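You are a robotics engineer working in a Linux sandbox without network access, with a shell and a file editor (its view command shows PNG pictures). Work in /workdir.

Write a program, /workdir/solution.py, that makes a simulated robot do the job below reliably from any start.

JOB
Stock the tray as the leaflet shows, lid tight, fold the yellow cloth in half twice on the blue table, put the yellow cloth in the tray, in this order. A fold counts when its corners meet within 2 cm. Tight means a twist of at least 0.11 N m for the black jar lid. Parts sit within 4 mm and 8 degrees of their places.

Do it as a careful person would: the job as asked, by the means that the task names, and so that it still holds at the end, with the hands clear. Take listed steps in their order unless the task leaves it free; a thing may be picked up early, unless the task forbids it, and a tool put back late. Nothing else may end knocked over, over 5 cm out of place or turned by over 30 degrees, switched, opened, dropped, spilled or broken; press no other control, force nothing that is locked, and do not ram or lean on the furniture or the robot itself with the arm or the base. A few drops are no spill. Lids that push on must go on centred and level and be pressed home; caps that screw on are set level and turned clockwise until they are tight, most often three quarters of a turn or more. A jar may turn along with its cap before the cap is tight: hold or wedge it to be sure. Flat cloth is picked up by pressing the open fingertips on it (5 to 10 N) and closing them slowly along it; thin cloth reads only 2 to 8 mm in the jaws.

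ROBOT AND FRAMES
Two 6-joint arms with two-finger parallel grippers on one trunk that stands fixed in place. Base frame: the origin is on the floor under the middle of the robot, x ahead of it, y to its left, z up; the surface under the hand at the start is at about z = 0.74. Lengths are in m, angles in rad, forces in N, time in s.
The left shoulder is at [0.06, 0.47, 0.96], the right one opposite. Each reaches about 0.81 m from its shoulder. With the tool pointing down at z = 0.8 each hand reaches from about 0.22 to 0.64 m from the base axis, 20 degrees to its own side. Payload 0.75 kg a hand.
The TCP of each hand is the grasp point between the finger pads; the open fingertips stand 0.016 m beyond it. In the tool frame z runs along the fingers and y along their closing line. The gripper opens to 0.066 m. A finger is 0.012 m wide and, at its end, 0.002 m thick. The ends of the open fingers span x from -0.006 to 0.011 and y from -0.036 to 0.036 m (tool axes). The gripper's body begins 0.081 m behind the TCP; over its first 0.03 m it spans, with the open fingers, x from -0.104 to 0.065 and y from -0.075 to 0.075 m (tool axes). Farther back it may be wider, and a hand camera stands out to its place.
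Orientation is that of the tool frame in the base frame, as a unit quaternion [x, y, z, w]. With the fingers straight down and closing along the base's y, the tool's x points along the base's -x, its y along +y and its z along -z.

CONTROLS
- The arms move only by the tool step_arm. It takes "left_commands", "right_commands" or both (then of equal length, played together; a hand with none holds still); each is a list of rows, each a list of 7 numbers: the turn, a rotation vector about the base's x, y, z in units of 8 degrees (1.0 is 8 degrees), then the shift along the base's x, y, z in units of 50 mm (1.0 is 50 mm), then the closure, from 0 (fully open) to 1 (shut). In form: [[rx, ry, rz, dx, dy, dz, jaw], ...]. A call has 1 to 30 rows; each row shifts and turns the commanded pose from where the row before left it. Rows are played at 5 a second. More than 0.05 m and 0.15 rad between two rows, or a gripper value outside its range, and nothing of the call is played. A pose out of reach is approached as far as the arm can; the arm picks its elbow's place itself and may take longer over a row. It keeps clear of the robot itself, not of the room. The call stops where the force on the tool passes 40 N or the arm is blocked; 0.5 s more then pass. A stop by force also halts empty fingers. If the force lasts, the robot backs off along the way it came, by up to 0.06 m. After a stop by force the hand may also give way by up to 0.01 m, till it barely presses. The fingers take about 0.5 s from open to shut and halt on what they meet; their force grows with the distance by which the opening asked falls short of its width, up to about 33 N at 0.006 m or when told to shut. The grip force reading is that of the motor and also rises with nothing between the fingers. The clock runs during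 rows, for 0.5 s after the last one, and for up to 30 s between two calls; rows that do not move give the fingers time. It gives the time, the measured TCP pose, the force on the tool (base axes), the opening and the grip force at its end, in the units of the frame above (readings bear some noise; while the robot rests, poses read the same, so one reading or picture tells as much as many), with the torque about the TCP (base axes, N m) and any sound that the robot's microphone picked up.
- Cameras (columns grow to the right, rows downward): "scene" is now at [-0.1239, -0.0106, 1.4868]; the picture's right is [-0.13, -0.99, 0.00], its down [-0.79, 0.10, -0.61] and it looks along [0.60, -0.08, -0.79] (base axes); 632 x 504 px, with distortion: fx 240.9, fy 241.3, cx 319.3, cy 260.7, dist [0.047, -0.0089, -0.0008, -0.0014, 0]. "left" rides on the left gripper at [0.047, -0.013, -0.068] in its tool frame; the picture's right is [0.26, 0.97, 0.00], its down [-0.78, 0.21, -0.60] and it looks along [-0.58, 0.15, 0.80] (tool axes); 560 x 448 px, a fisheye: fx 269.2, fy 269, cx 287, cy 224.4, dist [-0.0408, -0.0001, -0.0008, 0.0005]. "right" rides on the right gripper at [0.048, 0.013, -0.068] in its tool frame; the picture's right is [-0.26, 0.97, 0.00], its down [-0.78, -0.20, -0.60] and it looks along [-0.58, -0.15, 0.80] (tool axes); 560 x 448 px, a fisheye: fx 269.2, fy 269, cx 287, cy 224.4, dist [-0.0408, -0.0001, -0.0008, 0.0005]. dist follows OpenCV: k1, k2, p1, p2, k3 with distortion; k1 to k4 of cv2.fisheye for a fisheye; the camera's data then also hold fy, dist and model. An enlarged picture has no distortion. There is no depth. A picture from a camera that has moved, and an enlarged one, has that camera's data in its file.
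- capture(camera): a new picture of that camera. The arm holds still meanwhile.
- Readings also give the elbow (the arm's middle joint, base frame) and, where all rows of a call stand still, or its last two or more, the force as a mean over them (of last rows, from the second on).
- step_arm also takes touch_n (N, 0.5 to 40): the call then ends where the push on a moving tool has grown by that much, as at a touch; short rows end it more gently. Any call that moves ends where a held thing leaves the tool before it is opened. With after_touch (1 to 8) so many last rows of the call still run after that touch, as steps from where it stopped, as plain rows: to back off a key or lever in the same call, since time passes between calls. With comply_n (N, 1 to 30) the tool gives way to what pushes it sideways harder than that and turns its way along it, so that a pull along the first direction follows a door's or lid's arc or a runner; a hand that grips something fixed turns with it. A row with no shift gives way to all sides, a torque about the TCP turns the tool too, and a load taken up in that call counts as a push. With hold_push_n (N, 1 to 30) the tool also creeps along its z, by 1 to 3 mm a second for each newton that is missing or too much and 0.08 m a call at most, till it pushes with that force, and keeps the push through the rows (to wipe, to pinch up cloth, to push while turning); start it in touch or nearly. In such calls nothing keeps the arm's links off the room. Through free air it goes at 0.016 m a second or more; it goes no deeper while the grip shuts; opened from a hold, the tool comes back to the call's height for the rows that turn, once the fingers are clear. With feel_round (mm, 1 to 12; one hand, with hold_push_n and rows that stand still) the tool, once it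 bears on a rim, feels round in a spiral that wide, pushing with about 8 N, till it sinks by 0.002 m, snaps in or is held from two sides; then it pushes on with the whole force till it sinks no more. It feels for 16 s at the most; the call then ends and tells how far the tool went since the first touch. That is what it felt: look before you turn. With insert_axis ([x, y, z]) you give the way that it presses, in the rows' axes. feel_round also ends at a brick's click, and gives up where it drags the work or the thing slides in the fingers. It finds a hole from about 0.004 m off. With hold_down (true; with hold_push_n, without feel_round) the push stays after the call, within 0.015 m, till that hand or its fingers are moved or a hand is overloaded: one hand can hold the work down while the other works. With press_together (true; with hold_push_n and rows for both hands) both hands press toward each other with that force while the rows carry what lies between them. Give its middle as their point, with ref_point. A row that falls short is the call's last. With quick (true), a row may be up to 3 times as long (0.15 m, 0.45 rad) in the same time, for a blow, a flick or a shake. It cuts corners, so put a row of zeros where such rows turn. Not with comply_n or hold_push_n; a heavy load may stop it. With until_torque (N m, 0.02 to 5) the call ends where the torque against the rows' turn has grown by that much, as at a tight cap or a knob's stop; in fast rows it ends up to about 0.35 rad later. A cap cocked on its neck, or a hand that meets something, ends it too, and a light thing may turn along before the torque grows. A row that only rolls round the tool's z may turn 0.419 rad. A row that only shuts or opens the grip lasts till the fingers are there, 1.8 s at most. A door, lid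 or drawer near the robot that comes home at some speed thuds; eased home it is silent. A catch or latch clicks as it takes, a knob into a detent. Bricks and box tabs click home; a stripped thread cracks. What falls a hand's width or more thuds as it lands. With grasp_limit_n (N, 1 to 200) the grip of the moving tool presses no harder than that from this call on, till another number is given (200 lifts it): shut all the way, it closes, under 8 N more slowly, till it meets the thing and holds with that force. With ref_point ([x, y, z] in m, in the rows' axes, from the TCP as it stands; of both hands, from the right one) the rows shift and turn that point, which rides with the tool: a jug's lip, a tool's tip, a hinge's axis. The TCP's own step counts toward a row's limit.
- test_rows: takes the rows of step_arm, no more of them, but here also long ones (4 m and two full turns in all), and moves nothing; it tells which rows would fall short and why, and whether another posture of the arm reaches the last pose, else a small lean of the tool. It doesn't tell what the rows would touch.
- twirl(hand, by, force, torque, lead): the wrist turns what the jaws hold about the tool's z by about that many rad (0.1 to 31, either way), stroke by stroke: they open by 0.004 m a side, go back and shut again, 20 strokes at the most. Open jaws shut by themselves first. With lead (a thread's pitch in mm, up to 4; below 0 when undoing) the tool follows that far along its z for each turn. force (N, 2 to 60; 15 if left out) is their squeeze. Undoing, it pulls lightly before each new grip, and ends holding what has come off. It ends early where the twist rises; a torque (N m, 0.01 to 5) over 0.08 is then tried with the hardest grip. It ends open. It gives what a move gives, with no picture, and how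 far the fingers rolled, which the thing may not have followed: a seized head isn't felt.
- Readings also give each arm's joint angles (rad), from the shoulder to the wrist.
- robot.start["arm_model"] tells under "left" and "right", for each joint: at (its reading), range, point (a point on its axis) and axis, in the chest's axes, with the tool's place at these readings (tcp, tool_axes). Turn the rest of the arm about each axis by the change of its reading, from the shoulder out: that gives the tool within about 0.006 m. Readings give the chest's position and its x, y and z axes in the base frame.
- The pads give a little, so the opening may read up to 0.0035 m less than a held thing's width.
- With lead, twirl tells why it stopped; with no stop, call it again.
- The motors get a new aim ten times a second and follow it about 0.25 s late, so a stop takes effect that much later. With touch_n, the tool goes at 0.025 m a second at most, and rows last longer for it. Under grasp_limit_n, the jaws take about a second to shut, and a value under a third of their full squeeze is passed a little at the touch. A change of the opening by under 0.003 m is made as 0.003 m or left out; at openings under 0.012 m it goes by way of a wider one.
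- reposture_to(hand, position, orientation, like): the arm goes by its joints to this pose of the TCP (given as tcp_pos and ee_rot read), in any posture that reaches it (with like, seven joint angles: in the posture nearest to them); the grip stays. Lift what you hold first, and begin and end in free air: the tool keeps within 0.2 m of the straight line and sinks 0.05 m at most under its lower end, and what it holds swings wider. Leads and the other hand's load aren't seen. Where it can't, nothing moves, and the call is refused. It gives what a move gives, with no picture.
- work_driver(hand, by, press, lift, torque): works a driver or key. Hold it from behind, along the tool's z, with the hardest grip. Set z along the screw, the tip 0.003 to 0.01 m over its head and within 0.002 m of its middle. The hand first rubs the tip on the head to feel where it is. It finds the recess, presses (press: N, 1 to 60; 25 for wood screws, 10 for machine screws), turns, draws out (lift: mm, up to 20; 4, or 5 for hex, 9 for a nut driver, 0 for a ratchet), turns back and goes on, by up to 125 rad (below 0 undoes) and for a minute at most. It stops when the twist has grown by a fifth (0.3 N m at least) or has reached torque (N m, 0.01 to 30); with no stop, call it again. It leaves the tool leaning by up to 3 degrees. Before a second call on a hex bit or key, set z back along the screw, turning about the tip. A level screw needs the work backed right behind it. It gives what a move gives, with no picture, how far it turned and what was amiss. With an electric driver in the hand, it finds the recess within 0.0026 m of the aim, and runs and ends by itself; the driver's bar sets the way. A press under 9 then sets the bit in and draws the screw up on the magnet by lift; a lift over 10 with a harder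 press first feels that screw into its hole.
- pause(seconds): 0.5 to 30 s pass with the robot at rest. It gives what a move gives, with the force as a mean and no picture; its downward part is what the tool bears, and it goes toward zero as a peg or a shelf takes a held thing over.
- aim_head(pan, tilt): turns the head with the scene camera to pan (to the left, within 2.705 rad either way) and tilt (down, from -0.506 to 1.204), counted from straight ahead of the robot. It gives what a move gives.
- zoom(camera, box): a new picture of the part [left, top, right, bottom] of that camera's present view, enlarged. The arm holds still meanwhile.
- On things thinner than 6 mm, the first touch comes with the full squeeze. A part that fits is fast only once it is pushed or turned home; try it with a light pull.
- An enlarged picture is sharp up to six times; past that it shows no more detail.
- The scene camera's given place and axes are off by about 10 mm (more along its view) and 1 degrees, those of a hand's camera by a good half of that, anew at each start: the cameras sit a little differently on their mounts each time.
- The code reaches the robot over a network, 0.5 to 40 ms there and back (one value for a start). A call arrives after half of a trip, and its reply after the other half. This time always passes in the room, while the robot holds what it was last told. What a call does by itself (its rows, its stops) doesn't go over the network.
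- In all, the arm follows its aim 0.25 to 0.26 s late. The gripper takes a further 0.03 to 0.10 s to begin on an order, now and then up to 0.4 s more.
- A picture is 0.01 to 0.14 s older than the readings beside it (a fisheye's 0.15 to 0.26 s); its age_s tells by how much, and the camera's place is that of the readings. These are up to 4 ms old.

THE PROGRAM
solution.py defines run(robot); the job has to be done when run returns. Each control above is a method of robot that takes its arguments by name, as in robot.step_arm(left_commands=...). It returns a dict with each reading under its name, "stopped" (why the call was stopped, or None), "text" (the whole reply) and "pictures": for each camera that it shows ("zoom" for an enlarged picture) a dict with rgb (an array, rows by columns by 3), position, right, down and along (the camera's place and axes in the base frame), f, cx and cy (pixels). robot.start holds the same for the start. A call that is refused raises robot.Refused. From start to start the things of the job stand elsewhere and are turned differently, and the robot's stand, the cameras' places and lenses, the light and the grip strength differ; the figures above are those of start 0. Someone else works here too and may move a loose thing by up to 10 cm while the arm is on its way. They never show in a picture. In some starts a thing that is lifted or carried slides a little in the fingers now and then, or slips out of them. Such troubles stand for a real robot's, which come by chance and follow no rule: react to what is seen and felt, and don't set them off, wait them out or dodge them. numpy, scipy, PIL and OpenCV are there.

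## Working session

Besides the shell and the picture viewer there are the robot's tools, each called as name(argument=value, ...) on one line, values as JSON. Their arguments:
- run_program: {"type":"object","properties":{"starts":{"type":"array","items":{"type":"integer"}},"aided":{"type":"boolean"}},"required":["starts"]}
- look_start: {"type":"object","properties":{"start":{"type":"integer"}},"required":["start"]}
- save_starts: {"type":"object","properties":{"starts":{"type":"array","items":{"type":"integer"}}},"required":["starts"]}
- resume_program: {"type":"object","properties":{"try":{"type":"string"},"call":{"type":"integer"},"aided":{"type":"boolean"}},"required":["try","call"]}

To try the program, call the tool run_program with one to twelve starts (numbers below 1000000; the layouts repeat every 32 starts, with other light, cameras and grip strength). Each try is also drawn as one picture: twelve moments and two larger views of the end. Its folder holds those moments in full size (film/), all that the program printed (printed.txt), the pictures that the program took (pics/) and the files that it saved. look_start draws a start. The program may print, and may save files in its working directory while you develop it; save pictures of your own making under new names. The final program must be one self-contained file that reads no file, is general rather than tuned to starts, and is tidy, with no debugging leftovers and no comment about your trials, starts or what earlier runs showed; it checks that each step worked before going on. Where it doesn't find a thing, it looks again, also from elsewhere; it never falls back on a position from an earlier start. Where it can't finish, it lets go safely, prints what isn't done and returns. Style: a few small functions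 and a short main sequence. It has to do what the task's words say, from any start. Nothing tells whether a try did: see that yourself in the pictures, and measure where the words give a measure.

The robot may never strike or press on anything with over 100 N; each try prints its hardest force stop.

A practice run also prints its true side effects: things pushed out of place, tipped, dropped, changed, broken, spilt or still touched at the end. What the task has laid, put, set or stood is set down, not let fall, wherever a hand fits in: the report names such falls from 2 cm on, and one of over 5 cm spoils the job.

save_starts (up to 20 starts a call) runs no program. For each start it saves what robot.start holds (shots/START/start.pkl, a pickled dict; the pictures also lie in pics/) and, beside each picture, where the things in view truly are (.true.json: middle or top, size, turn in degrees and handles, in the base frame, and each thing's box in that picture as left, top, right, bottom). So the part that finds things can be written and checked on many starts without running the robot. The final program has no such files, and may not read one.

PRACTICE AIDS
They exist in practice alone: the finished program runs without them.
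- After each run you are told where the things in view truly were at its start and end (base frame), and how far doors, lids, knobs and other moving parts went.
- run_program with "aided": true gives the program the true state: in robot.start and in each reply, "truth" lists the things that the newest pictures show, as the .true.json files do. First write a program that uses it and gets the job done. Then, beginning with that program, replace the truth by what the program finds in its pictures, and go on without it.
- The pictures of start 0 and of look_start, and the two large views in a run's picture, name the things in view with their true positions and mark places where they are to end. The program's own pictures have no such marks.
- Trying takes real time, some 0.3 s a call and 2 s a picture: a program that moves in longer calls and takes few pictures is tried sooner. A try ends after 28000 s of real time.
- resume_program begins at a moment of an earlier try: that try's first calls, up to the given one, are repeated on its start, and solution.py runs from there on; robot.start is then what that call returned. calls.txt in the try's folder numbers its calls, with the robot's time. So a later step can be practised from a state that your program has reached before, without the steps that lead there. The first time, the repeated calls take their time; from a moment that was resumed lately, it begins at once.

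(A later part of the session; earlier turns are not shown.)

```bash
cd /workdir && ls && wc -l src/*.py exp/*.py dev/*.py && cat src/10_geometry.py src/20_view.py src/30_arm.py
```

```text
build.py
dev
exp
mont.py
pics
runs
shots
solution.py
src
start0
tab.py
    91 src/10_geometry.py
   132 src/20_view.py
   201 src/30_arm.py
    80 src/40_tray.py
   147 src/50_parts.py
   177 src/60_bench.py
   187 src/70_stock.py
    18 exp/cal.py
    14 exp/stock.py
     7 exp/survey.py
    25 dev/calib1.py
    25 dev/calib2.py
    47 dev/calib3.py
    14 dev/calib4.py
    35 dev/design.py
    63 dev/edgefit.py
    19 dev/find.py
    13 dev/fric.py
    33 dev/harness.py
   125 dev/lab.py
    13 dev/plan.py
    36 dev/prof.py
    41 dev/prof2.py
    63 dev/replay.py
  1066 dev/sol.py
     5 dev/t.py
    23 dev/traygeo.py
  2700 total
import cv2
import numpy as np
from scipy.spatial import ConvexHull, cKDTree
from scipy.spatial.transform import Rotation

TABLE = 0.74  # height of the table top; the arms are calibrated against it
UP = np.array([0.0, 0.0, 1.0])


class Trouble(Exception):
    """A step could not be done."""


# ---------------------------------------------------------------- geometry

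def unit(v):
    v = np.asarray(v, float)
    return v / (np.linalg.norm(v, axis=-1, keepdims=True) + 1e-12)


def length(v):
    return np.linalg.norm(v, axis=-1)


def frame(at=(0, 0, 0), turn=(0, 0, 0)):
    """4 x 4 pose from a place and a rotation vector."""
    pose = np.eye(4)
    pose[:3, :3] = cv2.Rodrigues(np.array(turn, float))[0]
    pose[:3, 3] = at
    return pose


def turn_of(pose):
    return Rotation.from_matrix(pose[:3, :3]).as_rotvec()


def apply(pose, points):
    return np.asarray(points, float) @ pose[:3, :3].T + pose[:3, 3]


def inv(pose):
    return np.linalg.inv(pose)


def shifted(pose, by):
    return frame(by) @ pose


def raised(pose, by):
    return shifted(pose, by * UP)


def nudged(pose, x):
    """The pose shifted by x[:3] and turned about its own origin by x[3:], in base axes."""
    return frame(pose[:3, 3] + x[:3], x[3:]) @ frame(-pose[:3, 3]) @ pose


def gap(start, end):
    """The nudge that takes start to end."""
    return np.r_[end[:3, 3] - start[:3, 3], turn_of(end @ inv(start))]


def tool(at, heading=0.0, lean=0.0):
    """Tool pose whose fingers point down, leaning by `lean` towards `heading` (degrees)."""
    return frame(at, np.radians(heading) * UP) @ frame(turn=(0, np.radians(180 - lean), 0))


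def bearing(v):
    return np.degrees(np.arctan2(v[1], v[0]))


def towards(degrees):
    return np.array([np.cos(np.radians(degrees)), np.sin(np.radians(degrees)), 0.0])


def wrapped(degrees):
    return (degrees + 180) % 360 - 180


def solve(residual, x, spread, rounds=3, tolerance=np.inf):
    """Robust Gauss-Newton with a zero-mean prior; gives the solution and its information."""
    x, spread = np.array(x, float), np.asarray(spread, float)
    for _ in range(rounds):
        r = residual(x)
        slope = np.stack([(residual(x + d) - r) / 1e-4 for d in np.diag(spread * 1e-4)], 1)
        weighted = slope.T / (1 + (r / tolerance) ** 2)
        information = weighted @ slope + np.eye(len(x))
        x -= spread * np.linalg.solve(information, weighted @ r + x / spread)
    return x, information / np.outer(spread, spread)


# ---------------------------------------------------------------- pictures

COLOURS = {"table": (90, 130, 165), "white": (190, 203, 198), "balm": (220, 240, 125), "green": (67, 135, 93),
           "lime": (95, 215, 102), "brown": (56, 53, 55), "label": (38, 87, 170), "orange": (190, 114, 67),
           "wood": (92, 61, 48), "black": (51, 55, 58), "cloth": (205, 180, 75)}


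def stated_pose(picture):
    pose = frame(picture["position"])
    axes = np.array([picture["right"], picture["down"], picture["along"]]).T
    pose[:3, :3] = Rotation.from_matrix(axes).as_matrix()
    return pose


class View:
    """A picture together with the corrected pose of its camera."""

    def __init__(self, picture, correction, hand=None, width=0.0):
        self.picture, self.hand, self.width = picture, hand, width
        self.rgb = np.asarray(picture["rgb"], np.float32)
        self.smooth = blur(self.rgb, 0.9)
        self.pose = correction @ stated_pose(picture)
        self.eye, self.maps = self.pose[:3, 3], {}

    def likeness(self, name):
        """How much each pixel looks like a colour, from 0 to 1, in the light that the blue table shows."""
        if name not in self.maps:
            blue = self.rgb[self.rgb[..., 2] > 1.3 * self.rgb[..., 0] + 10]
            light = np.median(blue, 0) / COLOURS["table"] if len(blue) > 2000 else 1
            have, want = self.smooth / light + 15, np.add(COLOURS[name], 15)
            tint = length(have / have.sum(-1, keepdims=True) - want / want.sum())
            shade = np.log(have.sum(-1) / want.sum())
            self.maps[name] = np.float32(np.exp(-(tint / 0.08) ** 2 - (shade / 0.8) ** 2))
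        return self.maps[name]

    def project(self, points):
        p = self.picture
        x, y, z = np.moveaxis((np.asarray(points, float) - self.eye) @ self.pose[:3, :3], -1, 0)
        k = p.get("dist")
        if p.get("model") == "fisheye":
            r = np.hypot(x, y) + 1e-12
            angle = np.arctan2(r, z)
            scale = angle * np.polyval([k[3], k[2], k[1], k[0], 1], angle ** 2) / r
            a, b = x * scale, y * scale
        else:
            a, b = x / np.maximum(z, 1e-3), y / np.maximum(z, 1e-3)
            if k is not None:
                r2 = np.minimum(a * a + b * b, 3.0)
                scale = np.polyval([k[4], k[1], k[0], 1], r2)
                a, b = (a * scale + 2 * k[2] * a * b + k[3] * (r2 + 2 * a * a),
                        b * scale + 2 * k[3] * a * b + k[2] * (r2 + 2 * b * b))
        return np.stack([p["cx"] + p["f"] * a, p["cy"] + p.get("fy", p["f"]) * b], -1)

    def contains(self, pixels):
        size = np.array(self.rgb.shape[1::-1])
        inside = np.all((pixels > 2) & (pixels < size - 3), axis=-1)
        if self.picture.get("model") == "fisheye":
            inside &= length(pixels - size / 2) < 0.49 * size[0]
        return inside

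    def hidden(self, points):
        """Which of these points lie behind the fingers of the hand that goes with this view."""
        if self.hand is None:
            return np.zeros(np.shape(points)[:-1], bool)
        points, eye = apply(inv(self.hand), points), apply(inv(self.hand), self.eye)
        ray = unit(points - eye)[..., None, :]
        near = np.maximum(-ray @ eye - 0.075, 0.03)
        steps = np.minimum(near + np.arange(0, 0.11, 0.004), length(points - eye)[..., None])
        return hand_distance(eye + ray * steps[..., None], self.width).min(-1) < 0.0015


def sample(image, pixels):
    """Bilinear values of an image at an array of pixel positions."""
    count = pixels[..., 0].size
    flat = np.zeros((-count % 1024 + count, 2), np.float32)
    flat[:count] = pixels.reshape(-1, 2)
    values = cv2.remap(image, flat.reshape(-1, 1024, 2), None, cv2.INTER_LINEAR, borderMode=cv2.BORDER_REPLICATE)
    return values.reshape(len(flat), -1)[:count].reshape(pixels.shape[:-1] + image.shape[2:])


def blur(image, sigma):
    return cv2.GaussianBlur(np.asarray(image, np.float32), (0, 0), sigma)


def plane_grid(low, high, step, z):
    xs, ys = (np.arange(a, b, step) for a, b in zip(low, high))
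    return np.stack(np.meshgrid(xs, ys, [z], indexing="ij"), -1)[:, :, 0]


def edge_pixels(view, edges, pose):
    """Picture positions and inward normals of a shape's edge points."""
    points, along, inward = edges[:3]
    at, ahead, inside = (view.project(apply(pose, points + 1e-4 * d)) for d in (0, along, inward))
    normal = unit((ahead - at)[:, ::-1] * [1, -1])
    return at, normal * np.sign(((inside - at) * normal).sum(1))[:, None]


def find_edges(view, shape, pose, reach):
    """For each edge point of the shape, the best matching picture edge within `reach` pixels."""
    edges = shape.edges(apply(inv(pose), view.eye), reach)
    at, normal = edge_pixels(view, edges, pose)
    steps = np.arange(-reach - 1, reach + 1.01, 0.5)
    strength = shape.contrast(sample(view.smooth, at[:, None] + steps[:, None] * normal[:, None]), edges, reach)
    steps = steps[1:-1]
    best = (strength * np.exp(-0.3 * (steps / reach) ** 2)).argmax(1)
    inner = np.clip(best, 1, len(steps) - 2)
    before, peak, after = (strength[np.arange(len(at)), inner + d] for d in (-1, 0, 1))
    offset = steps[inner] + 0.5 * np.clip((after - before) / np.maximum(2 * (2 * peak - before - after), 1e-3), -1, 1)
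    seen = view.contains(at) & ~view.hidden(apply(pose, edges[0]))
    found = seen & (best == inner) & (peak > 4)
    targets = at + (offset - edges[3])[:, None] * normal
    return edges[0][found], targets[found], normal[found], seen.sum()


def fit_shape(views, shape, place, spread, x=None, reaches=(8, 5, 3, 2)):
    """Fit x so that the shape at the poses place(x), one for each view, lies on the pictures' edges.

    Gives x and, for each view, the share of the shape's visible edges that match.
    """
    x = np.zeros(len(spread)) if x is None else x
    for reach in reaches:
        matches = [find_edges(view, shape, pose, reach) for view, pose in zip(views, place(x))]

        def misses(x):
            return [((view.project(apply(pose, points)) - targets) * normals).sum(1)
                    for view, pose, (points, targets, normals, _) in zip(views, place(x), matches)]

        noise = max(1.0, reach / 2)
        x = solve(lambda x: np.concatenate(misses(x)) / noise, x, spread, 3, 0.5)[0]
    return x, np.array([(np.abs(miss) < 1.2).sum() / max(match[3], 30) for miss, match in zip(misses(x), matches)])


# ---------------------------------------------------------------- arms

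OPEN = 0.066
WRIST, REACH = (0, 0, -0.2), 0.594  # the wrist in tool axes, and how far from the shoulder it may go
PINCH = np.array([0.002, 0, 0.01])  # where in tool axes the fingers take hold
BODY = np.array([(-0.12, 0, -0.081), (0.068, 0, -0.058), (0, 0.078, -0.08), (0, -0.078, -0.08)])  # its corners
JOINTS = [0, 1, 3, 4, 5, 6]
SLACK = np.array([2, 20, 8, 3, 4, 2]) * 1e-3  # friction dead band of each joint (rad)
# spread of an arm's errors: joint zeros, place and turn of its base, place and turn of its camera
ARM_SPREAD = np.r_[0.03, 0.02, 0.02, 0.08, 0.04, 0.05, [0.004] * 3, [0.01] * 3, [0.006] * 3, [0.008] * 3]


def hand_distance(points, width):
    """Rough distance of points (tool axes) from a gripper that is open by `width`."""
    x, y, z = np.moveaxis(points, -1, 0)
    y, back = np.abs(y), 0.016 - z
    out = y - width / 2

    def box(x0, x1, half, z0, z1):
        return np.max([x0 - x, x - x1, y - half, z0 - z, z - z1], 0)

    fingers = np.max([-back, back - 0.1, -out, 0.9 * (out - np.minimum(0.003 + 0.48 * back, 0.04)),
                      -x - 0.006 - 0.2 * back, 0.9 * (x - np.minimum(0.007 + 0.45 * back, 0.035))], 0)
    return np.min([fingers, box(-0.035, 0.04, 0.078, -0.25, -0.08), box(0.035, 0.068, 0.028, -0.1, -0.058),
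                   box(-0.12, 0, 0.026, -0.15, -0.081)], 0)


class Arm:
    """One arm: its calibrated kinematics and its moves. All poses are true poses, not readings."""

    def __init__(self, robot, side):
        self.robot, self.side = robot, side
        model = robot.start["arm_model"][side]
        chest = np.array(robot.start["chest position"])
        self.zero = np.array(model["at"])[JOINTS]
        self.pivots = np.array(model["point"])[JOINTS] + chest
        self.axes = unit(np.array(model["axis"])[JOINTS])
        self.home = frame(model["tcp"] + chest, Rotation.from_matrix(np.array(model["tool_axes"]).T).as_rotvec())
        self.shoulder = self.pivots[1]
        self.sign = np.sign(self.shoulder[1])
        self.limits = np.array(model["range"])[JOINTS] + [0.04, -0.04]
        self.limits[2, 0] = 0.6  # never quite stretched out
        self.error = np.zeros(len(ARM_SPREAD))
        self.camera = inv(self.read_pose(robot.start)) @ stated_pose(robot.start["pictures"][side])
        self.reply, self.closure, self.drive = robot.start, 0.0, np.zeros(6)

    def read_pose(self, reply):
        return frame(reply[self.side + "_tcp_pos"], Rotation.from_quat(reply[self.side + "_ee_rot"]).as_rotvec())

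    def chain(self, q):
        """Nominal tool pose and Jacobian at the joint angles q."""
        pose, pivots, axes = np.eye(4), [], []
        for pivot, axis, angle in zip(self.pivots, self.axes, q - self.zero):
            pivots.append(apply(pose, pivot))
            axes.append(pose[:3, :3] @ axis)
            link = frame(turn=axis * angle)
            link[:3, 3] = pivot - link[:3, :3] @ pivot
            pose = pose @ link
        pose = pose @ self.home
        return pose, np.vstack([np.cross(axes, pose[:3, 3] - np.array(pivots)).T, np.transpose(axes)])

    def base(self, error):
        return frame(self.shoulder + error[6:9], error[9:12]) @ frame(-self.shoulder)

    def correction(self, q, error):
        """What turns a pose read at the joint angles q into the true one."""
        return self.base(error) @ self.chain(q + error[:6])[0] @ inv(self.chain(q)[0])

    def camera_correction(self, q, error):
        read = self.chain(q)[0]
        mount = nudged(self.camera, error[12:]) @ inv(self.camera)
        return self.correction(q, error) @ read @ mount @ inv(read)

    @property
    def q(self):
        return np.array(self.reply[self.side + "_joint angles"])[JOINTS]

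    @property
    def pose(self):
        return self.correction(self.q, self.error) @ self.read_pose(self.reply)

    @property
    def width(self):
        return self.reply[self.side + "_grip_width"]

    @property
    def force(self):
        return np.array(self.reply[self.side + "_ft_force"])

    def pose_at(self, q):
        return self.base(self.error) @ self.chain(q + self.error[:6])[0]

    def joints_for(self, pose, q=None):
        """Joint readings at which the tool has this pose, searched from q, and whether it gets there."""
        pose = inv(self.base(self.error)) @ pose
        if q is None:
            wrist, sense = apply(pose, WRIST) - self.shoulder, self.axes[0, 2]
            elbow = 0.2 + 2 * np.arccos(min(length(wrist) / 0.606, 0.99))
            shoulder = 1.47 - elbow / 2 - np.arcsin(wrist[2] / length(wrist))
            q = np.array([np.radians(bearing(wrist)) * sense, shoulder, elbow, 0, 0, 0])
            q[3:] = Rotation.from_rotvec(turn_of(inv(self.chain(q)[0]) @ pose)).as_euler("ZYZ") * [sense, 1, sense]
        else:
            q = q + self.error[:6]
        for _ in range(20):
            now, jacobian = self.chain(q)
            miss = gap(now, pose)
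            if length(miss) < 1e-5:
                break
            step = np.linalg.solve(jacobian.T @ jacobian + 1e-5 * np.eye(6), jacobian.T @ miss)
            q = q + step * min(1, 0.4 / np.abs(step).max())
        return q - self.error[:6], length(miss) < 1e-3

    def stretch(self, pose):
        return length(apply(pose, WRIST) - self.shoulder)

    def strain(self, pose):
        """How awkward this pose is for the arm: 0 at ease, infinite out of reach."""
        if not 0.22 < self.stretch(pose) < REACH:
            return np.inf
        q, found = self.joints_for(pose)
        if not found or q[4] < 0.25 or np.any(q < self.limits[:, 0]) or np.any(q > self.limits[:, 1]):
            return np.inf
        return max(self.stretch(pose) - 0.55, 0) * 25 + max(0.6 - q[4], 0) * 3 + (q[3] / 2) ** 2 + (q[5] / 2.5) ** 2

    def within_reach(self, pose):
        out = apply(pose, WRIST) - self.shoulder
        level = length(out[:2])
        return shifted(pose, -np.r_[out[:2], 0] / level * max(level - np.sqrt((REACH - 0.002) ** 2 - out[2] ** 2), 0))

    def swing(self, start, end):
        """Poses on the way from start to end when the joints turn evenly."""
        a, b = self.joints_for(start, self.q)[0], self.joints_for(end)[0]
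        way = gap(start, end)
        count = int(max(length(way[:3]) / 0.04, np.abs(b - a).max() / 0.13, length(way[3:]) / 0.13)) + 1
        return [self.pose_at(a + (b - a) * k / count) for k in range(count + 1)]

    def call(self, control, **arguments):
        self.reply = getattr(self.robot, control)(**arguments)
        return self.reply

    def rows(self, poses, speed=0.2, counts=None):
        """Rows that take the tool through these poses, and the number of rows for each."""
        rows, used = [], []
        true, q = self.pose, self.joints_for(self.pose, self.q)[0]
        read, slack = self.chain(q)[0], np.zeros(6)
        for i, pose in enumerate(poses):
            way = gap(true, pose)
            count = counts[i] if counts else int(max(length(way[:3]) * 5 / speed, length(way[3:]) * 1.6 / speed)) + 1
            for k in range(1, count + 1):
                aim = self.joints_for(nudged(true, way * k / count), q)[0]
                drive = np.where(np.abs(aim - q) > 0.001, np.sign(aim - q), self.drive)
                slack += SLACK * (drive - self.drive) / 2
                q, self.drive = aim, drive
                step = gap(read, self.chain(q + slack)[0])
                read = nudged(read, step)
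                parts = int(max(length(step[:3]) / 0.049, length(step[3:]) / 0.145)) + 1
                rows += [np.r_[step[3:] / np.radians(8), step[:3] / 0.05] / parts] * parts
            true = pose
            used.append(count)
        return [[*map(float, row), self.closure] for row in rows], used

    def play(self, rows, **options):
        for i in range(0, len(rows), 30):
            if self.call("step_arm", **{self.side + "_commands": rows[i:i + 30]}, **options)["stopped"]:
                break
        return self.reply["stopped"]

    def rest(self, count=1):
        return [[0.0] * 6 + [self.closure]] * count

    def move(self, *poses, speed=0.2, **options):
        """Go through the poses in straight lines; gives why the move was stopped, if it was."""
        stopped = self.play(self.rows(poses, speed)[0], **options)
        trace("move", self.side, np.round(poses[-1][:3, 3], 4), np.round(gap(poses[-1], self.pose) * ([1e3] * 3 + [57] * 3), 1), self.force, self.width, stopped or "")  #DEV
        return stopped

    def settle(self, pose, across=0.001, along=0.003, tries=6):
        """Correct the last move until the tool rests at the pose."""
        for _ in range(tries):
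            miss = gap(self.pose, pose)
            if length(miss[:2]) < across and abs(miss[2]) < along and length(miss[3:]) < 0.02:
                return
            self.move(pose, speed=0.1)

    def grip(self, width, wait=4, **options):
        self.closure = float(np.clip(1 - width / OPEN, 0, 1))
        self.play(self.rest(wait), **options)
        return self.width

    def look(self, box=None):
        self.play(self.rest())
        q = self.q
        if box is None:
            picture = self.robot.capture(camera=self.side)["pictures"][self.side]
        else:
            picture = self.robot.zoom(camera=self.side, box=box)["pictures"]["zoom"]
        view = View(picture, self.camera_correction(q, self.error), self.pose, self.width)
        view.q = q
        return view
```

```bash
cd /workdir && cat src/40_tray.py src/50_parts.py
```

```text
# ---------------------------------------------------------------- the tray

class Tray:
    """The tray's shape: origin under its middle, the rack of holes towards +x."""

    HALF, HEIGHT, RACK = np.array([0.154, 0.12]), 0.03, 0.086
    WELL, FLOOR = np.array([-0.034, 0.0]), 0.006  # middle and height of the open compartment's floor
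    HOLES = {"jar": (0.080, 0.023), "spray": (0.010, 0.016), "roll-on": (-0.043, 0.0108), "stick": (-0.092, 0.0089)}

    def __init__(self, pose):
        self.pose = pose

    def hole(self, name):
        return apply(self.pose, (0.12, self.HOLES[name][0], self.HEIGHT))

    def edges(self, eye, reach):
        """Points, tangents, wood-side normals and pixel bias of the outline and, for a close fit, the rims."""
        parts, (x, y), rack = [], self.HALF, self.RACK

        def line(start, end, z, bias=0.0):
            points = np.linspace((*start, z), (*end, z), int(length(np.subtract(end, start)) / 0.006))[1:-1]
            inward = np.cross(UP, unit(points[-1] - points[0]))
            return points, np.tile(inward, (len(points), 1)), np.full(len(points), bias)

        corners = [(rack, -y), (x, -y), (x, y), (rack, y), (-x, y), (-x, -y), (rack, -y)]
        for i, ends in enumerate(zip(corners, corners[1:])):
            points, inward, bias = line(*ends, self.HEIGHT)
            ahead = (eye - points[0]) @ inward[0]
            if ahead < -0.01:
                parts.append((points * [1, 1, 0], 0 * inward + UP, bias))
            if i < 3 and (ahead > 0 or reach < 9):
                parts.append((points, inward, bias))
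            elif ahead > 0.01:  # a wall with a rounded top
                outward = unit(np.cross(np.cross(inward[0], UP), eye - points[0]))
                parts.append((points + 0.003 * (inward - UP + outward * np.sign(outward[2])), inward, bias))
        if reach < 9:
            parts.append(line((rack - 3e-4, y), (rack - 3e-4, -y), self.HEIGHT, 1.2))
            for centre, radius in self.HOLES.values():
                out = np.array([towards(a) for a in np.linspace(0, 360, int(radius * 1500), endpoint=False)])
                parts.append(((0.12, centre, self.HEIGHT) + radius * out, out, np.full(len(out), -0.3)))
        points, inward, bias, along = (np.concatenate(a) for a in zip(*[
            (p, n, b, np.gradient(p, axis=0)) for p, n, b in parts]))
        return points, unit(along), inward, bias

    @staticmethod
    def contrast(colours, edges, reach):
        red, blue = colours[..., 0], colours[..., 2]
        wood = red - 0.7 * blue if reach < 9 else 100 * (red - blue) / (red + blue + 20)
        return wood[:, 2:] - wood[:, :-2]

    def surface(self):
        points = plane_grid(-self.HALF, self.HALF + 1e-6, 0.007, self.HEIGHT).reshape(-1, 3)
        points[np.abs(points[:, :2] - self.WELL).max(1) < 0.112, 2] = self.FLOOR
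        return apply(self.pose, points)

    def covers(self, points, margin=0.0):
        return np.all(np.abs(apply(inv(self.pose), points)[..., :2]) < self.HALF + margin, axis=-1)


def rough_tray(view):
    """Where the picture best shows a wooden rectangle with four dark holes on blue."""
    grid = plane_grid((0.1, -0.7), (0.9, 0.7), 0.003, TABLE + Tray.HEIGHT)
    rgb = sample(view.rgb, view.project(grid))
    wood = np.clip((rgb[..., 0] - rgb[..., 2]) / (rgb.sum(-1) + 10) * 6, -1, 1).astype(np.float32)
    dark = np.log(blur(rgb[..., 0], 6) + 5) - np.log(blur(rgb[..., 0], 1) + 5)
    patch = plane_grid((-0.21, -0.21), (0.2101, 0.2101), 0.003, 0)
    best = (-np.inf, None)
    for yaw in np.radians(np.arange(-45, 46, 3)):
        local = apply(frame(turn=-yaw * UP), patch)[..., :2]
        outside = (np.abs(local) - Tray.HALF).max(-1)
        outline = (outside < 0) * (outside > -0.03) / 1.0 - (outside > 0) * (outside < 0.03) / 1.0
        holes = sum(length(local - (0.12, y)) < radius for y, radius in Tray.HOLES.values()) / 1.0
        score = sum(cv2.matchTemplate(image, np.float32(mask / np.abs(mask).sum()), cv2.TM_CCORR)
                    for image, mask in ((wood, outline), (dark, holes)))
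        i, j = np.unravel_index(score.argmax(), score.shape)
        if score[i, j] > best[0]:
            best = (score[i, j], frame((*grid[i + 70, j + 70, :2], TABLE), yaw * UP))
    return best[1]


# ---------------------------------------------------------------- the parts

class Part:
    """A turned part: its outline from the foot to the top as (height, radius, colour from there on), in mm."""

    def __init__(self, name, grip, *outline):
        self.name, self.grip, self.pose = name, grip / 1000, None
        self.outline = np.array([point[:2] for point in outline]) / 1000
        self.colours = np.array([point[2] for point in outline[:-1]])
        self.normals = unit(np.diff(self.outline, axis=0))[:, ::-1] * [-1, 1]
        self.height, self.radius = self.outline.max(0)

    def girth(self, z):
        return np.interp(z, *self.outline[:self.outline[:, 0].argmax() + 1].T, left=0, right=0)

    def rings(self, step):
        """Height, radius, outward normal (up, out) and stretch number of rings all over the surface."""
        rings = []
        for i, (start, end) in enumerate(zip(self.outline, self.outline[1:])):
            count = int(length(end - start) / step) + 1
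            rings += [(*(start + (end - start) * (k + 0.5) / count), *self.normals[i], i) for k in range(count)]
        return np.array(rings).T

    def hides(self, points, eye):
        """Which of these points the part itself hides from the eye."""
        ray = points[:, None] + unit(eye - points)[:, None] * np.arange(0.002, 0.06, 0.002)[:, None]
        return ((length(ray[..., :2]) < self.girth(ray[..., 2]) - 5e-4) & (ray[..., 2] < self.outline[-1, 0])).any(1)

    def edges(self, eye, reach):
        """Points, tangents, inward normals and pixel bias of the outline and the borders between colours."""
        z, r, up, out, _ = self.rings(0.002)
        cosine = (out * r + up * (z - eye[2])) / (out * length(eye[:2]) + 1e-9)
        z, r, up, out, cosine = (a[np.abs(cosine) < 1] for a in (z, r, up, out, cosine))
        parts = []
        for side in (1, -1):
            angle = np.arctan2(eye[1], eye[0]) + side * np.arccos(cosine)
            parts.append((around(z, r, angle), around(out, -up, angle), -around(up, out, angle)))
        for i, (z, r) in enumerate(self.outline[1:-1]):
            angle = np.linspace(0, 2 * np.pi, int(r * 3000), endpoint=False)
            points, faces = around(z, r, angle), [around(*normal, angle) for normal in self.normals[i:i + 2]]
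            seen = [((eye - points) * face).sum(1) > 0 for face in faces]
            convex = np.linalg.det(self.normals[i:i + 2]) < 0
            use = (seen[0] != seen[1]) & convex | seen[0] & seen[1] & (self.colours[i] != self.colours[i + 1])
            parts.append((points[use], around(0, 1, angle + np.pi / 2)[use], -(faces[0] + faces[1])[use]))
        points, along, inward = (np.concatenate(a) for a in zip(*parts))
        shown = ~self.hides(points, eye)
        return points[shown], along[shown], inward[shown], np.zeros(shown.sum())

    @staticmethod
    def contrast(colours, edges, reach):
        root = 16 * np.sqrt(np.maximum(colours, 0))
        change = root[:, 2:] - root[:, :-2]
        return length(change - 0.5 * change.mean(-1, keepdims=True))

    def surface(self, step=0.005):
        """Points all over the part, their normals and their colours."""
        z, r, up, out, stretch = self.rings(step)[..., None]
        angle = np.linspace(0, 2 * np.pi, 14, endpoint=False)
        return (around(z, r, angle).reshape(-1, 3), around(up, out, angle).reshape(-1, 3),
                self.colours[stretch.astype(int)].repeat(len(angle)))

    def probes(self, eye):
        """For each colour, points that show it to the eye; for None, points just beside the part."""
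        points, normals, colours = self.surface()
        sight = unit(eye - points)
        shown = ((sight * normals).sum(1) > 0.2) & ~self.hides(points, eye)
        probes = {colour: points[shown & (colours == colour)] for colour in set(colours[shown])}
        rim, along, inward = self.edges(eye, 0)[:3]
        sight = unit(eye - rim)
        across = unit(np.cross(along, sight))
        beside = rim - 0.004 * across * np.sign((across * inward).sum(1))[:, None]
        return {**probes, None: beside[~self.hides(beside - 0.03 * sight, eye)]}

    def stance(self, heading=None):
        """Its pose on a level surface through the origin: upright, or lying with its top towards `heading`."""
        if heading is None:
            return np.eye(4)
        foot, top = self.outline[2:4, 1].max(), self.radius
        slope = np.arctan((top - foot) / self.height)
        return (frame(UP * (foot + top) / 2, np.radians(heading) * UP) @ frame(turn=(0, np.pi / 2 - slope, 0))
                @ frame(-UP * self.height / 2))

    def match(self, view, stance, places):
        """How well the picture shows the part in this stance at each of the places, from 0 to 1."""
        scores = {}
        for colour, points in self.probes(apply(inv(stance), view.eye - places.mean(0))).items():
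            points = apply(stance, points[::len(points) // 24 + 1])
            pixels = view.project(places[:, None] + points)
            if colour is not None:
                scores[colour] = (sample(view.likeness(colour), pixels) * view.contains(pixels)).mean(1)
            else:
                beside = 1 - np.max([sample(view.likeness(c), pixels) for c in set(self.colours)], 0).mean(1)
        return np.mean(np.sqrt(list(scores.values())), 0) ** 2 * beside

    def search(self, view, places):
        """Where on these places the picture shows the part, upright or lying; None if it does not."""
        coloured = np.max([blur(view.likeness(colour), 2) for colour in set(self.colours)], 0)
        for headings in ([None], range(0, 360, 12)):
            found = []
            for stance in map(self.stance, headings):
                near = places[sample(coloured, view.project(places + apply(stance, UP * self.height / 2))) > 0.2]
                if len(near):
                    scores = self.match(view, stance, near)
                    found.append((scores.max(), shifted(stance, near[scores.argmax()])))
            found = [pose for score, pose in sorted(found, key=lambda f: -f[0])[:4] if score > 0.2]
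            pose, share = max([self.refine([view], pose) for pose in found], key=lambda f: f[1], default=(None, 0))
            trace("search", self.name, len(headings), round(share, 2), None if pose is None else pose[:3, 3])  #DEV
            if share > 0.6:
                return pose
        return None

    def refine(self, views, pose, spread=None, axes=np.eye(4), reach=0.005):
        """The pose fitted to the pictures' edges, and the share of them that match.

        It may shift and turn by about `spread` in the given axes; by default it stays on its surface.
        """
        spread = spread or [0.01, 0.01, 0.0007, 1e-3, 1e-3, 1e-3 if pose[2, 2] > 0.5 else 0.2]
        pivot = frame(apply(pose, UP * self.grip), turn_of(axes))

        def place(x):
            return [pivot @ frame(x[:3], x[3:]) @ inv(pivot) @ pose] * len(views)

        pixels = min(view.picture["f"] / length(view.eye - pivot[:3, 3]) for view in views) * reach
        x, shares = fit_shape(views, self, place, spread, reaches=np.maximum(pixels / np.array([1, 1, 2, 4, 8]), 2.5))
        return place(x)[0], shares.mean()


def around(z, r, angle):
    return np.stack(np.broadcast_arrays(r * np.cos(angle), r * np.sin(angle), z), -1)


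def make_parts():
    """The parts in the leaflet's order, each with the height at which it is gripped."""
    return [
        Part("jar", 33, (0, 0, "white"), (0, 22.2, "white"), (19.4, 22.3, "green"), (36.2, 22.3, "white"),
             (39, 22.2, "white"), (41.5, 19.1, "white"), (51, 19.1, "white"), (51, 16.5, "white"), (49.3, 16.5, "balm"),
             (49.3, 0)),
        Part("lid", 8, (0, 0, "black"), (0, 22.9, "black"), (14, 22.9, "black"), (14, 0)),
        Part("spray", 50, (0, 0, "brown"), (0, 13, "brown"), (1.4, 14.7, "brown"), (16.3, 14.9, "label"),
             (25.4, 14.9, "brown"), (35, 14.7, "brown"), (41, 11.5, "brown"), (44, 7, "brown"), (44.5, 10.2, "lime"),
             (56.5, 10.1, "lime"), (57, 8.3, "lime"), (76.8, 7.6, "lime"), (78, 6.5, "lime"), (78, 0)),
        Part("roll-on", 42, (0, 0, "brown"), (0, 9.4, "brown"), (1, 9.9, "brown"), (21.9, 10.1, "orange"),
             (46.1, 10.1, "brown"), (50.2, 10, "orange"), (68.5, 10, "orange"), (69.8, 9.1, "orange"), (69.8, 0)),
        Part("stick", 54, (0, 0, "wood"), (0, 6.2, "wood"), (3.3, 7.8, "wood"), (60, 7.9, "wood"), (66, 7.1, "wood"),
             (73, 10.7, "wood"), (82, 10.8, "wood"), (86.5, 7.5, "wood"), (88, 0))]
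```

```bash
cd /workdir && cat src/60_bench.py
```

```text
# ---------------------------------------------------------------- the bench: calibration and map

LEAFLET_UP = np.array([0.55, 0, 1])  # the slope of the leaflet's face


def looking(wrist, target, heading):
    """Tool pose with the wrist at a given place and the hand camera turned to the target."""
    pose = tool(wrist, heading)
    for _ in range(3):
        have, want = pose[:3, :3] @ unit((-0.35, 0, 0.94)), unit(target - apply(pose, (0.047, 0, 0.132)))
        pose = nudged(pose, np.r_[0, 0, 0, np.cross(have, want)])
    return pose @ frame((0, 0, 0.2))


class Bench:
    """The robot at its table: both arms, the head camera and the tray, in one calibrated frame."""

    # wrist places and headings from which each hand camera looks at the tray to calibrate its arm
    SIGHTS = {"right": [((0.23, -0.40, 1.12), 10), ((0.23, -0.16, 1.04), 10), ((0.23, -0.16, 1.04), 90),
                        ((0.50, -0.18, 1.06), 90), ((0.50, -0.18, 1.11), -60), ((0.51, -0.40, 1.06), -30)],
              "left": [((0.30, 0.20, 1.14), 10), ((0.21, -0.05, 1.06), 10), ((0.21, -0.06, 1.02), -95),
                       ((0.39, 0.02, 1.06), -125), ((0.46, 0.10, 1.06), 10), ((0.48, 0.20, 1.06), -40)]}

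    def __init__(self, robot):
        self.robot = robot
        self.left, self.right = self.arms = Arm(robot, "left"), Arm(robot, "right")
        self.head, self.correction, self.tray = None, np.eye(4), None
        self.bounds, self.leaflet, self.heap = None, None, np.zeros((0, 3))
        self.parts = make_parts()
        self.loose = list(self.parts)

    def park(self, *arms):
        """Take the hands up and aside, out of the head camera's way."""
        for arm in arms or self.arms:
            home = tool((0.3, 0.45 * arm.sign, 1.06))
            if length(gap(arm.pose, home)) > 0.05:
                arm.move(raised(arm.pose, max(TABLE + 0.17 - arm.pose[2, 3], 0)), home, speed=0.24)

    def look(self, centre=None, radius=0.1):
        """A head picture: the whole view, or enlarged to a ball of this radius."""
        if centre is None:
            self.head = self.robot.capture(camera="scene")["pictures"]["scene"]
            return View(self.head, self.correction)
        whole = View(self.head, self.correction)
        size = np.array(whole.rgb.shape[1::-1])
        depth = (centre - whole.eye) @ whole.pose[:3, 2]
        half = size * np.clip(self.head["f"] * radius / depth / size[1], 1 / 14, 0.49)
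        middle = np.clip(whole.project(centre), half, size - half)
        box = [int(round(v)) for v in np.r_[middle - half, middle + half]]
        return View(self.robot.zoom(camera="scene", box=box)["pictures"]["zoom"], self.correction)

    def find_tray(self):
        """Find the tray, and by it the true pose of the head camera over the table."""
        for pan, tilt in ((0.0, 0.88), (-0.35, 0.8), (0.35, 0.95)):
            self.robot.aim_head(pan=pan, tilt=tilt)
            self.tray = Tray(rough_tray(self.look()))
            view = self.look(self.tray.pose[:3, 3], 0.19)
            x, share = fit_shape([view], self.tray, lambda x: [view.pose @ inv(nudged(view.pose, x)) @ self.tray.pose],
                                 [0.03] * 6, reaches=(24, 12, 8, 5, 3, 2))
            trace("head", np.round(x * ([1e3] * 3 + [57] * 3), 1), share)  #DEV
            if share[0] > 0.5:
                self.correction = nudged(view.pose, x) @ inv(view.pose)
                return
        raise Trouble("the tray was not found")

    def calibrate(self):
        """Fit the arms' errors and the tray's place to hand pictures of the tray."""
        views, first = [], self.tray.pose
        for arm in self.arms:
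            for wrist, heading in self.SIGHTS[arm.side]:
                arm.move(looking(wrist, apply(first, (0.03, 0, 0.02)), heading), speed=0.24)
                views.append((arm, arm.look()))
            self.park(arm)
        self.fit(views)

    def fit(self, views):
        first = self.tray.pose

        def parts(x):
            return {self.left: x[:18], self.right: x[18:36]}, nudged(first, np.r_[x[36:38], 0, 0, 0, x[38]])

        def place(x):
            errors, tray = parts(x)
            return [inv(arm.camera_correction(view.q, errors[arm])) @ tray for arm, view in views]

        x, shares = fit_shape([view for _, view in views], self.tray, place, np.r_[ARM_SPREAD, ARM_SPREAD, 0.02, 0.02, 0.03],
                              reaches=(45, 30, 20, 12, 8, 5, 3, 2))
        errors, self.tray.pose = parts(x)
        self.left.error, self.right.error = errors[self.left], errors[self.right]
        self.correction = self.tray.pose @ inv(first) @ self.correction
        trace("calibrated", np.round(shares, 2), self.tray.pose[:3, 3], np.degrees(turn_of(self.tray.pose)))  #DEV
        for arm in self.arms: trace(arm.side, np.round(np.degrees(arm.error[:6]), 2), np.round(arm.error[6:] * 1000, 1))  #DEV
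        if np.median(shares.reshape(2, -1), 1).min() < 0.55:
            raise Trouble("the hand cameras could not make out the tray")

    def map_table(self):
        """Find the blue table's bounds and the face of the leaflet that stands on it."""
        view, grid = self.look(), plane_grid((0.1, -0.8), (1.1, 0.8), 0.005, TABLE)
        pixels = view.project(grid)
        blue = (sample(view.likeness("table"), pixels) > 0.3) & view.contains(pixels)
        blue = cv2.morphologyEx(np.uint8(blue), cv2.MORPH_OPEN, np.ones((3, 3)))
        _, labels, stats, _ = cv2.connectedComponentsWithStats(blue)
        self.bounds = ConvexHull(grid[labels == 1 + stats[1:, cv2.CC_STAT_AREA].argmax()][:, :2]).equations
        view = self.look(apply(self.tray.pose, (0.2, 0.2, 0.05)), 0.25)
        places = plane_grid(*apply(self.tray.pose, [(0.1, 0, 0), (0.3, 0.5, 0)])[:, :2], 0.005, TABLE).reshape(-1, 3)
        white, along = view.likeness("white"), np.linspace(0.01, 0.1, 8)[:, None]
        face = np.r_[along * (0, -2, 0) + 0.006 * LEAFLET_UP, along * LEAFLET_UP + (0, -0.006, 0)]
        beside = np.r_[along * (0, -2, 0) - (0.008, 0, 0), along * LEAFLET_UP + (0, 0.008, 0)]
        best = (-np.inf, None)
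        for turn in (frame(turn=np.radians(yaw) * UP) for yaw in range(-12, 13, 2)):
            on, off = (sample(white, view.project(places[:, None] + apply(turn, p))).mean(1) for p in (face, beside))
            best = max(best, ((on - off).max(), shifted(turn, places[(on - off).argmax()])), key=lambda b: b[0])
        trace("leaflet", best[0], best[1][:3, 3], np.degrees(turn_of(best[1])[2]))  #DEV
        self.leaflet = apply(best[1], [(0, -y, 0) + z * LEAFLET_UP for y in np.linspace(0, 0.42, 29)
                                       for z in np.linspace(0, 0.265, 20)])

    def on_table(self, points, margin=0.0):
        return (np.asarray(points)[..., :2] @ self.bounds[:, :2].T + self.bounds[:, 2]).max(-1) < -margin

    def table_places(self, step, margin=0.0):
        """Places on the table that the tray and the leaflet leave free."""
        places = plane_grid((0.15, -0.6), (0.85, 0.7), step, TABLE).reshape(-1, 3)
        places = places[self.on_table(places, margin) & ~self.tray.covers(places, margin)]
        return places[cKDTree(self.leaflet[:, :2]).query(places[:, :2])[0] > 0.012 + margin]

    def overlook(self):
        """Pictures of the whole table: the head's first, then those of the hands."""
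        self.park()
        yield self.look(apply(self.tray.pose, (0.05, 0.33, 0.02)), 0.36)
        for arm, y in ((self.left, 0.4), (self.right, 0.15), (self.left, 0.2)):
            target = apply(self.tray.pose, (0, y, 0))
            self.travel(arm, looking(target + 0.38 * UP + 0.12 * unit(arm.shoulder - target), target,
                                     bearing(target - arm.shoulder)))
            view = arm.look()
            self.park(arm)
            yield view

    def survey(self, wanted):
        """Map the cloth and the loose parts anew, looking from elsewhere too until the wanted part is found."""
        places = self.table_places(0.004, 0.004)
        for i, view in enumerate(self.overlook()):
            if i == 0:
                grid = plane_grid((0.15, -0.6), (0.85, 0.7), 0.01, TABLE + 0.01)
                cloth = (sample(view.likeness("cloth"), view.project(grid)) > 0.3) & self.on_table(grid)
                depth = cv2.distanceTransform(cv2.morphologyEx(np.uint8(cloth & ~self.tray.covers(grid, 0.03)), cv2.MORPH_OPEN, np.ones((3, 3))), cv2.DIST_L2, 3)
                self.heap = (grid + np.minimum(0.012 * depth, 0.055)[..., None] * UP)[depth > 0]
            for part in self.loose if i == 0 else [wanted]:
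                pose = part.search(view, places)
                part.pose = part.pose if pose is None and part is not wanted else pose
            if wanted.pose is not None:
                return
        raise Trouble(f"the {wanted.name} was not found")

    def obstacles(self, but=None):
        parts = [apply(part.pose, part.surface()[0]) for part in self.parts if part is not but and part.pose is not None]
        return np.concatenate([self.tray.surface(), self.leaflet, self.heap, *parts])

    def travel(self, arm, goal, load=None):
        """Go to the goal over whatever is in the way. `load` is a carried part and its pose in the tool."""
        things = self.obstacles(load and load[0])
        tree = cKDTree(things)
        carried = apply(load[1], load[0].surface(0.01)[0]) if load else np.zeros((1, 3))
        start, level = arm.pose, max(arm.pose[2, 3], goal[2, 3])
        for lift in np.arange(0, 0.25, 0.02):
            ends = [arm.within_reach(raised(pose, level + lift - pose[2, 3])) for pose in (start, goal)]
            way = arm.swing(*ends)
            if all(clearance(pose, arm.width, things) > 0.015 and tree.query(apply(pose, carried))[0].min() > 0.018
                   and pose[2, 3] > level - 0.02 for pose in way):
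                break
        return arm.move(*way, goal, speed=0.24)


def clearance(pose, width, things):
    """How far the hand is from these points, and its body from the table."""
    return min(hand_distance(apply(inv(pose), things), width).min(), apply(pose, BODY)[:, 2].min() - TABLE - 0.008)
```

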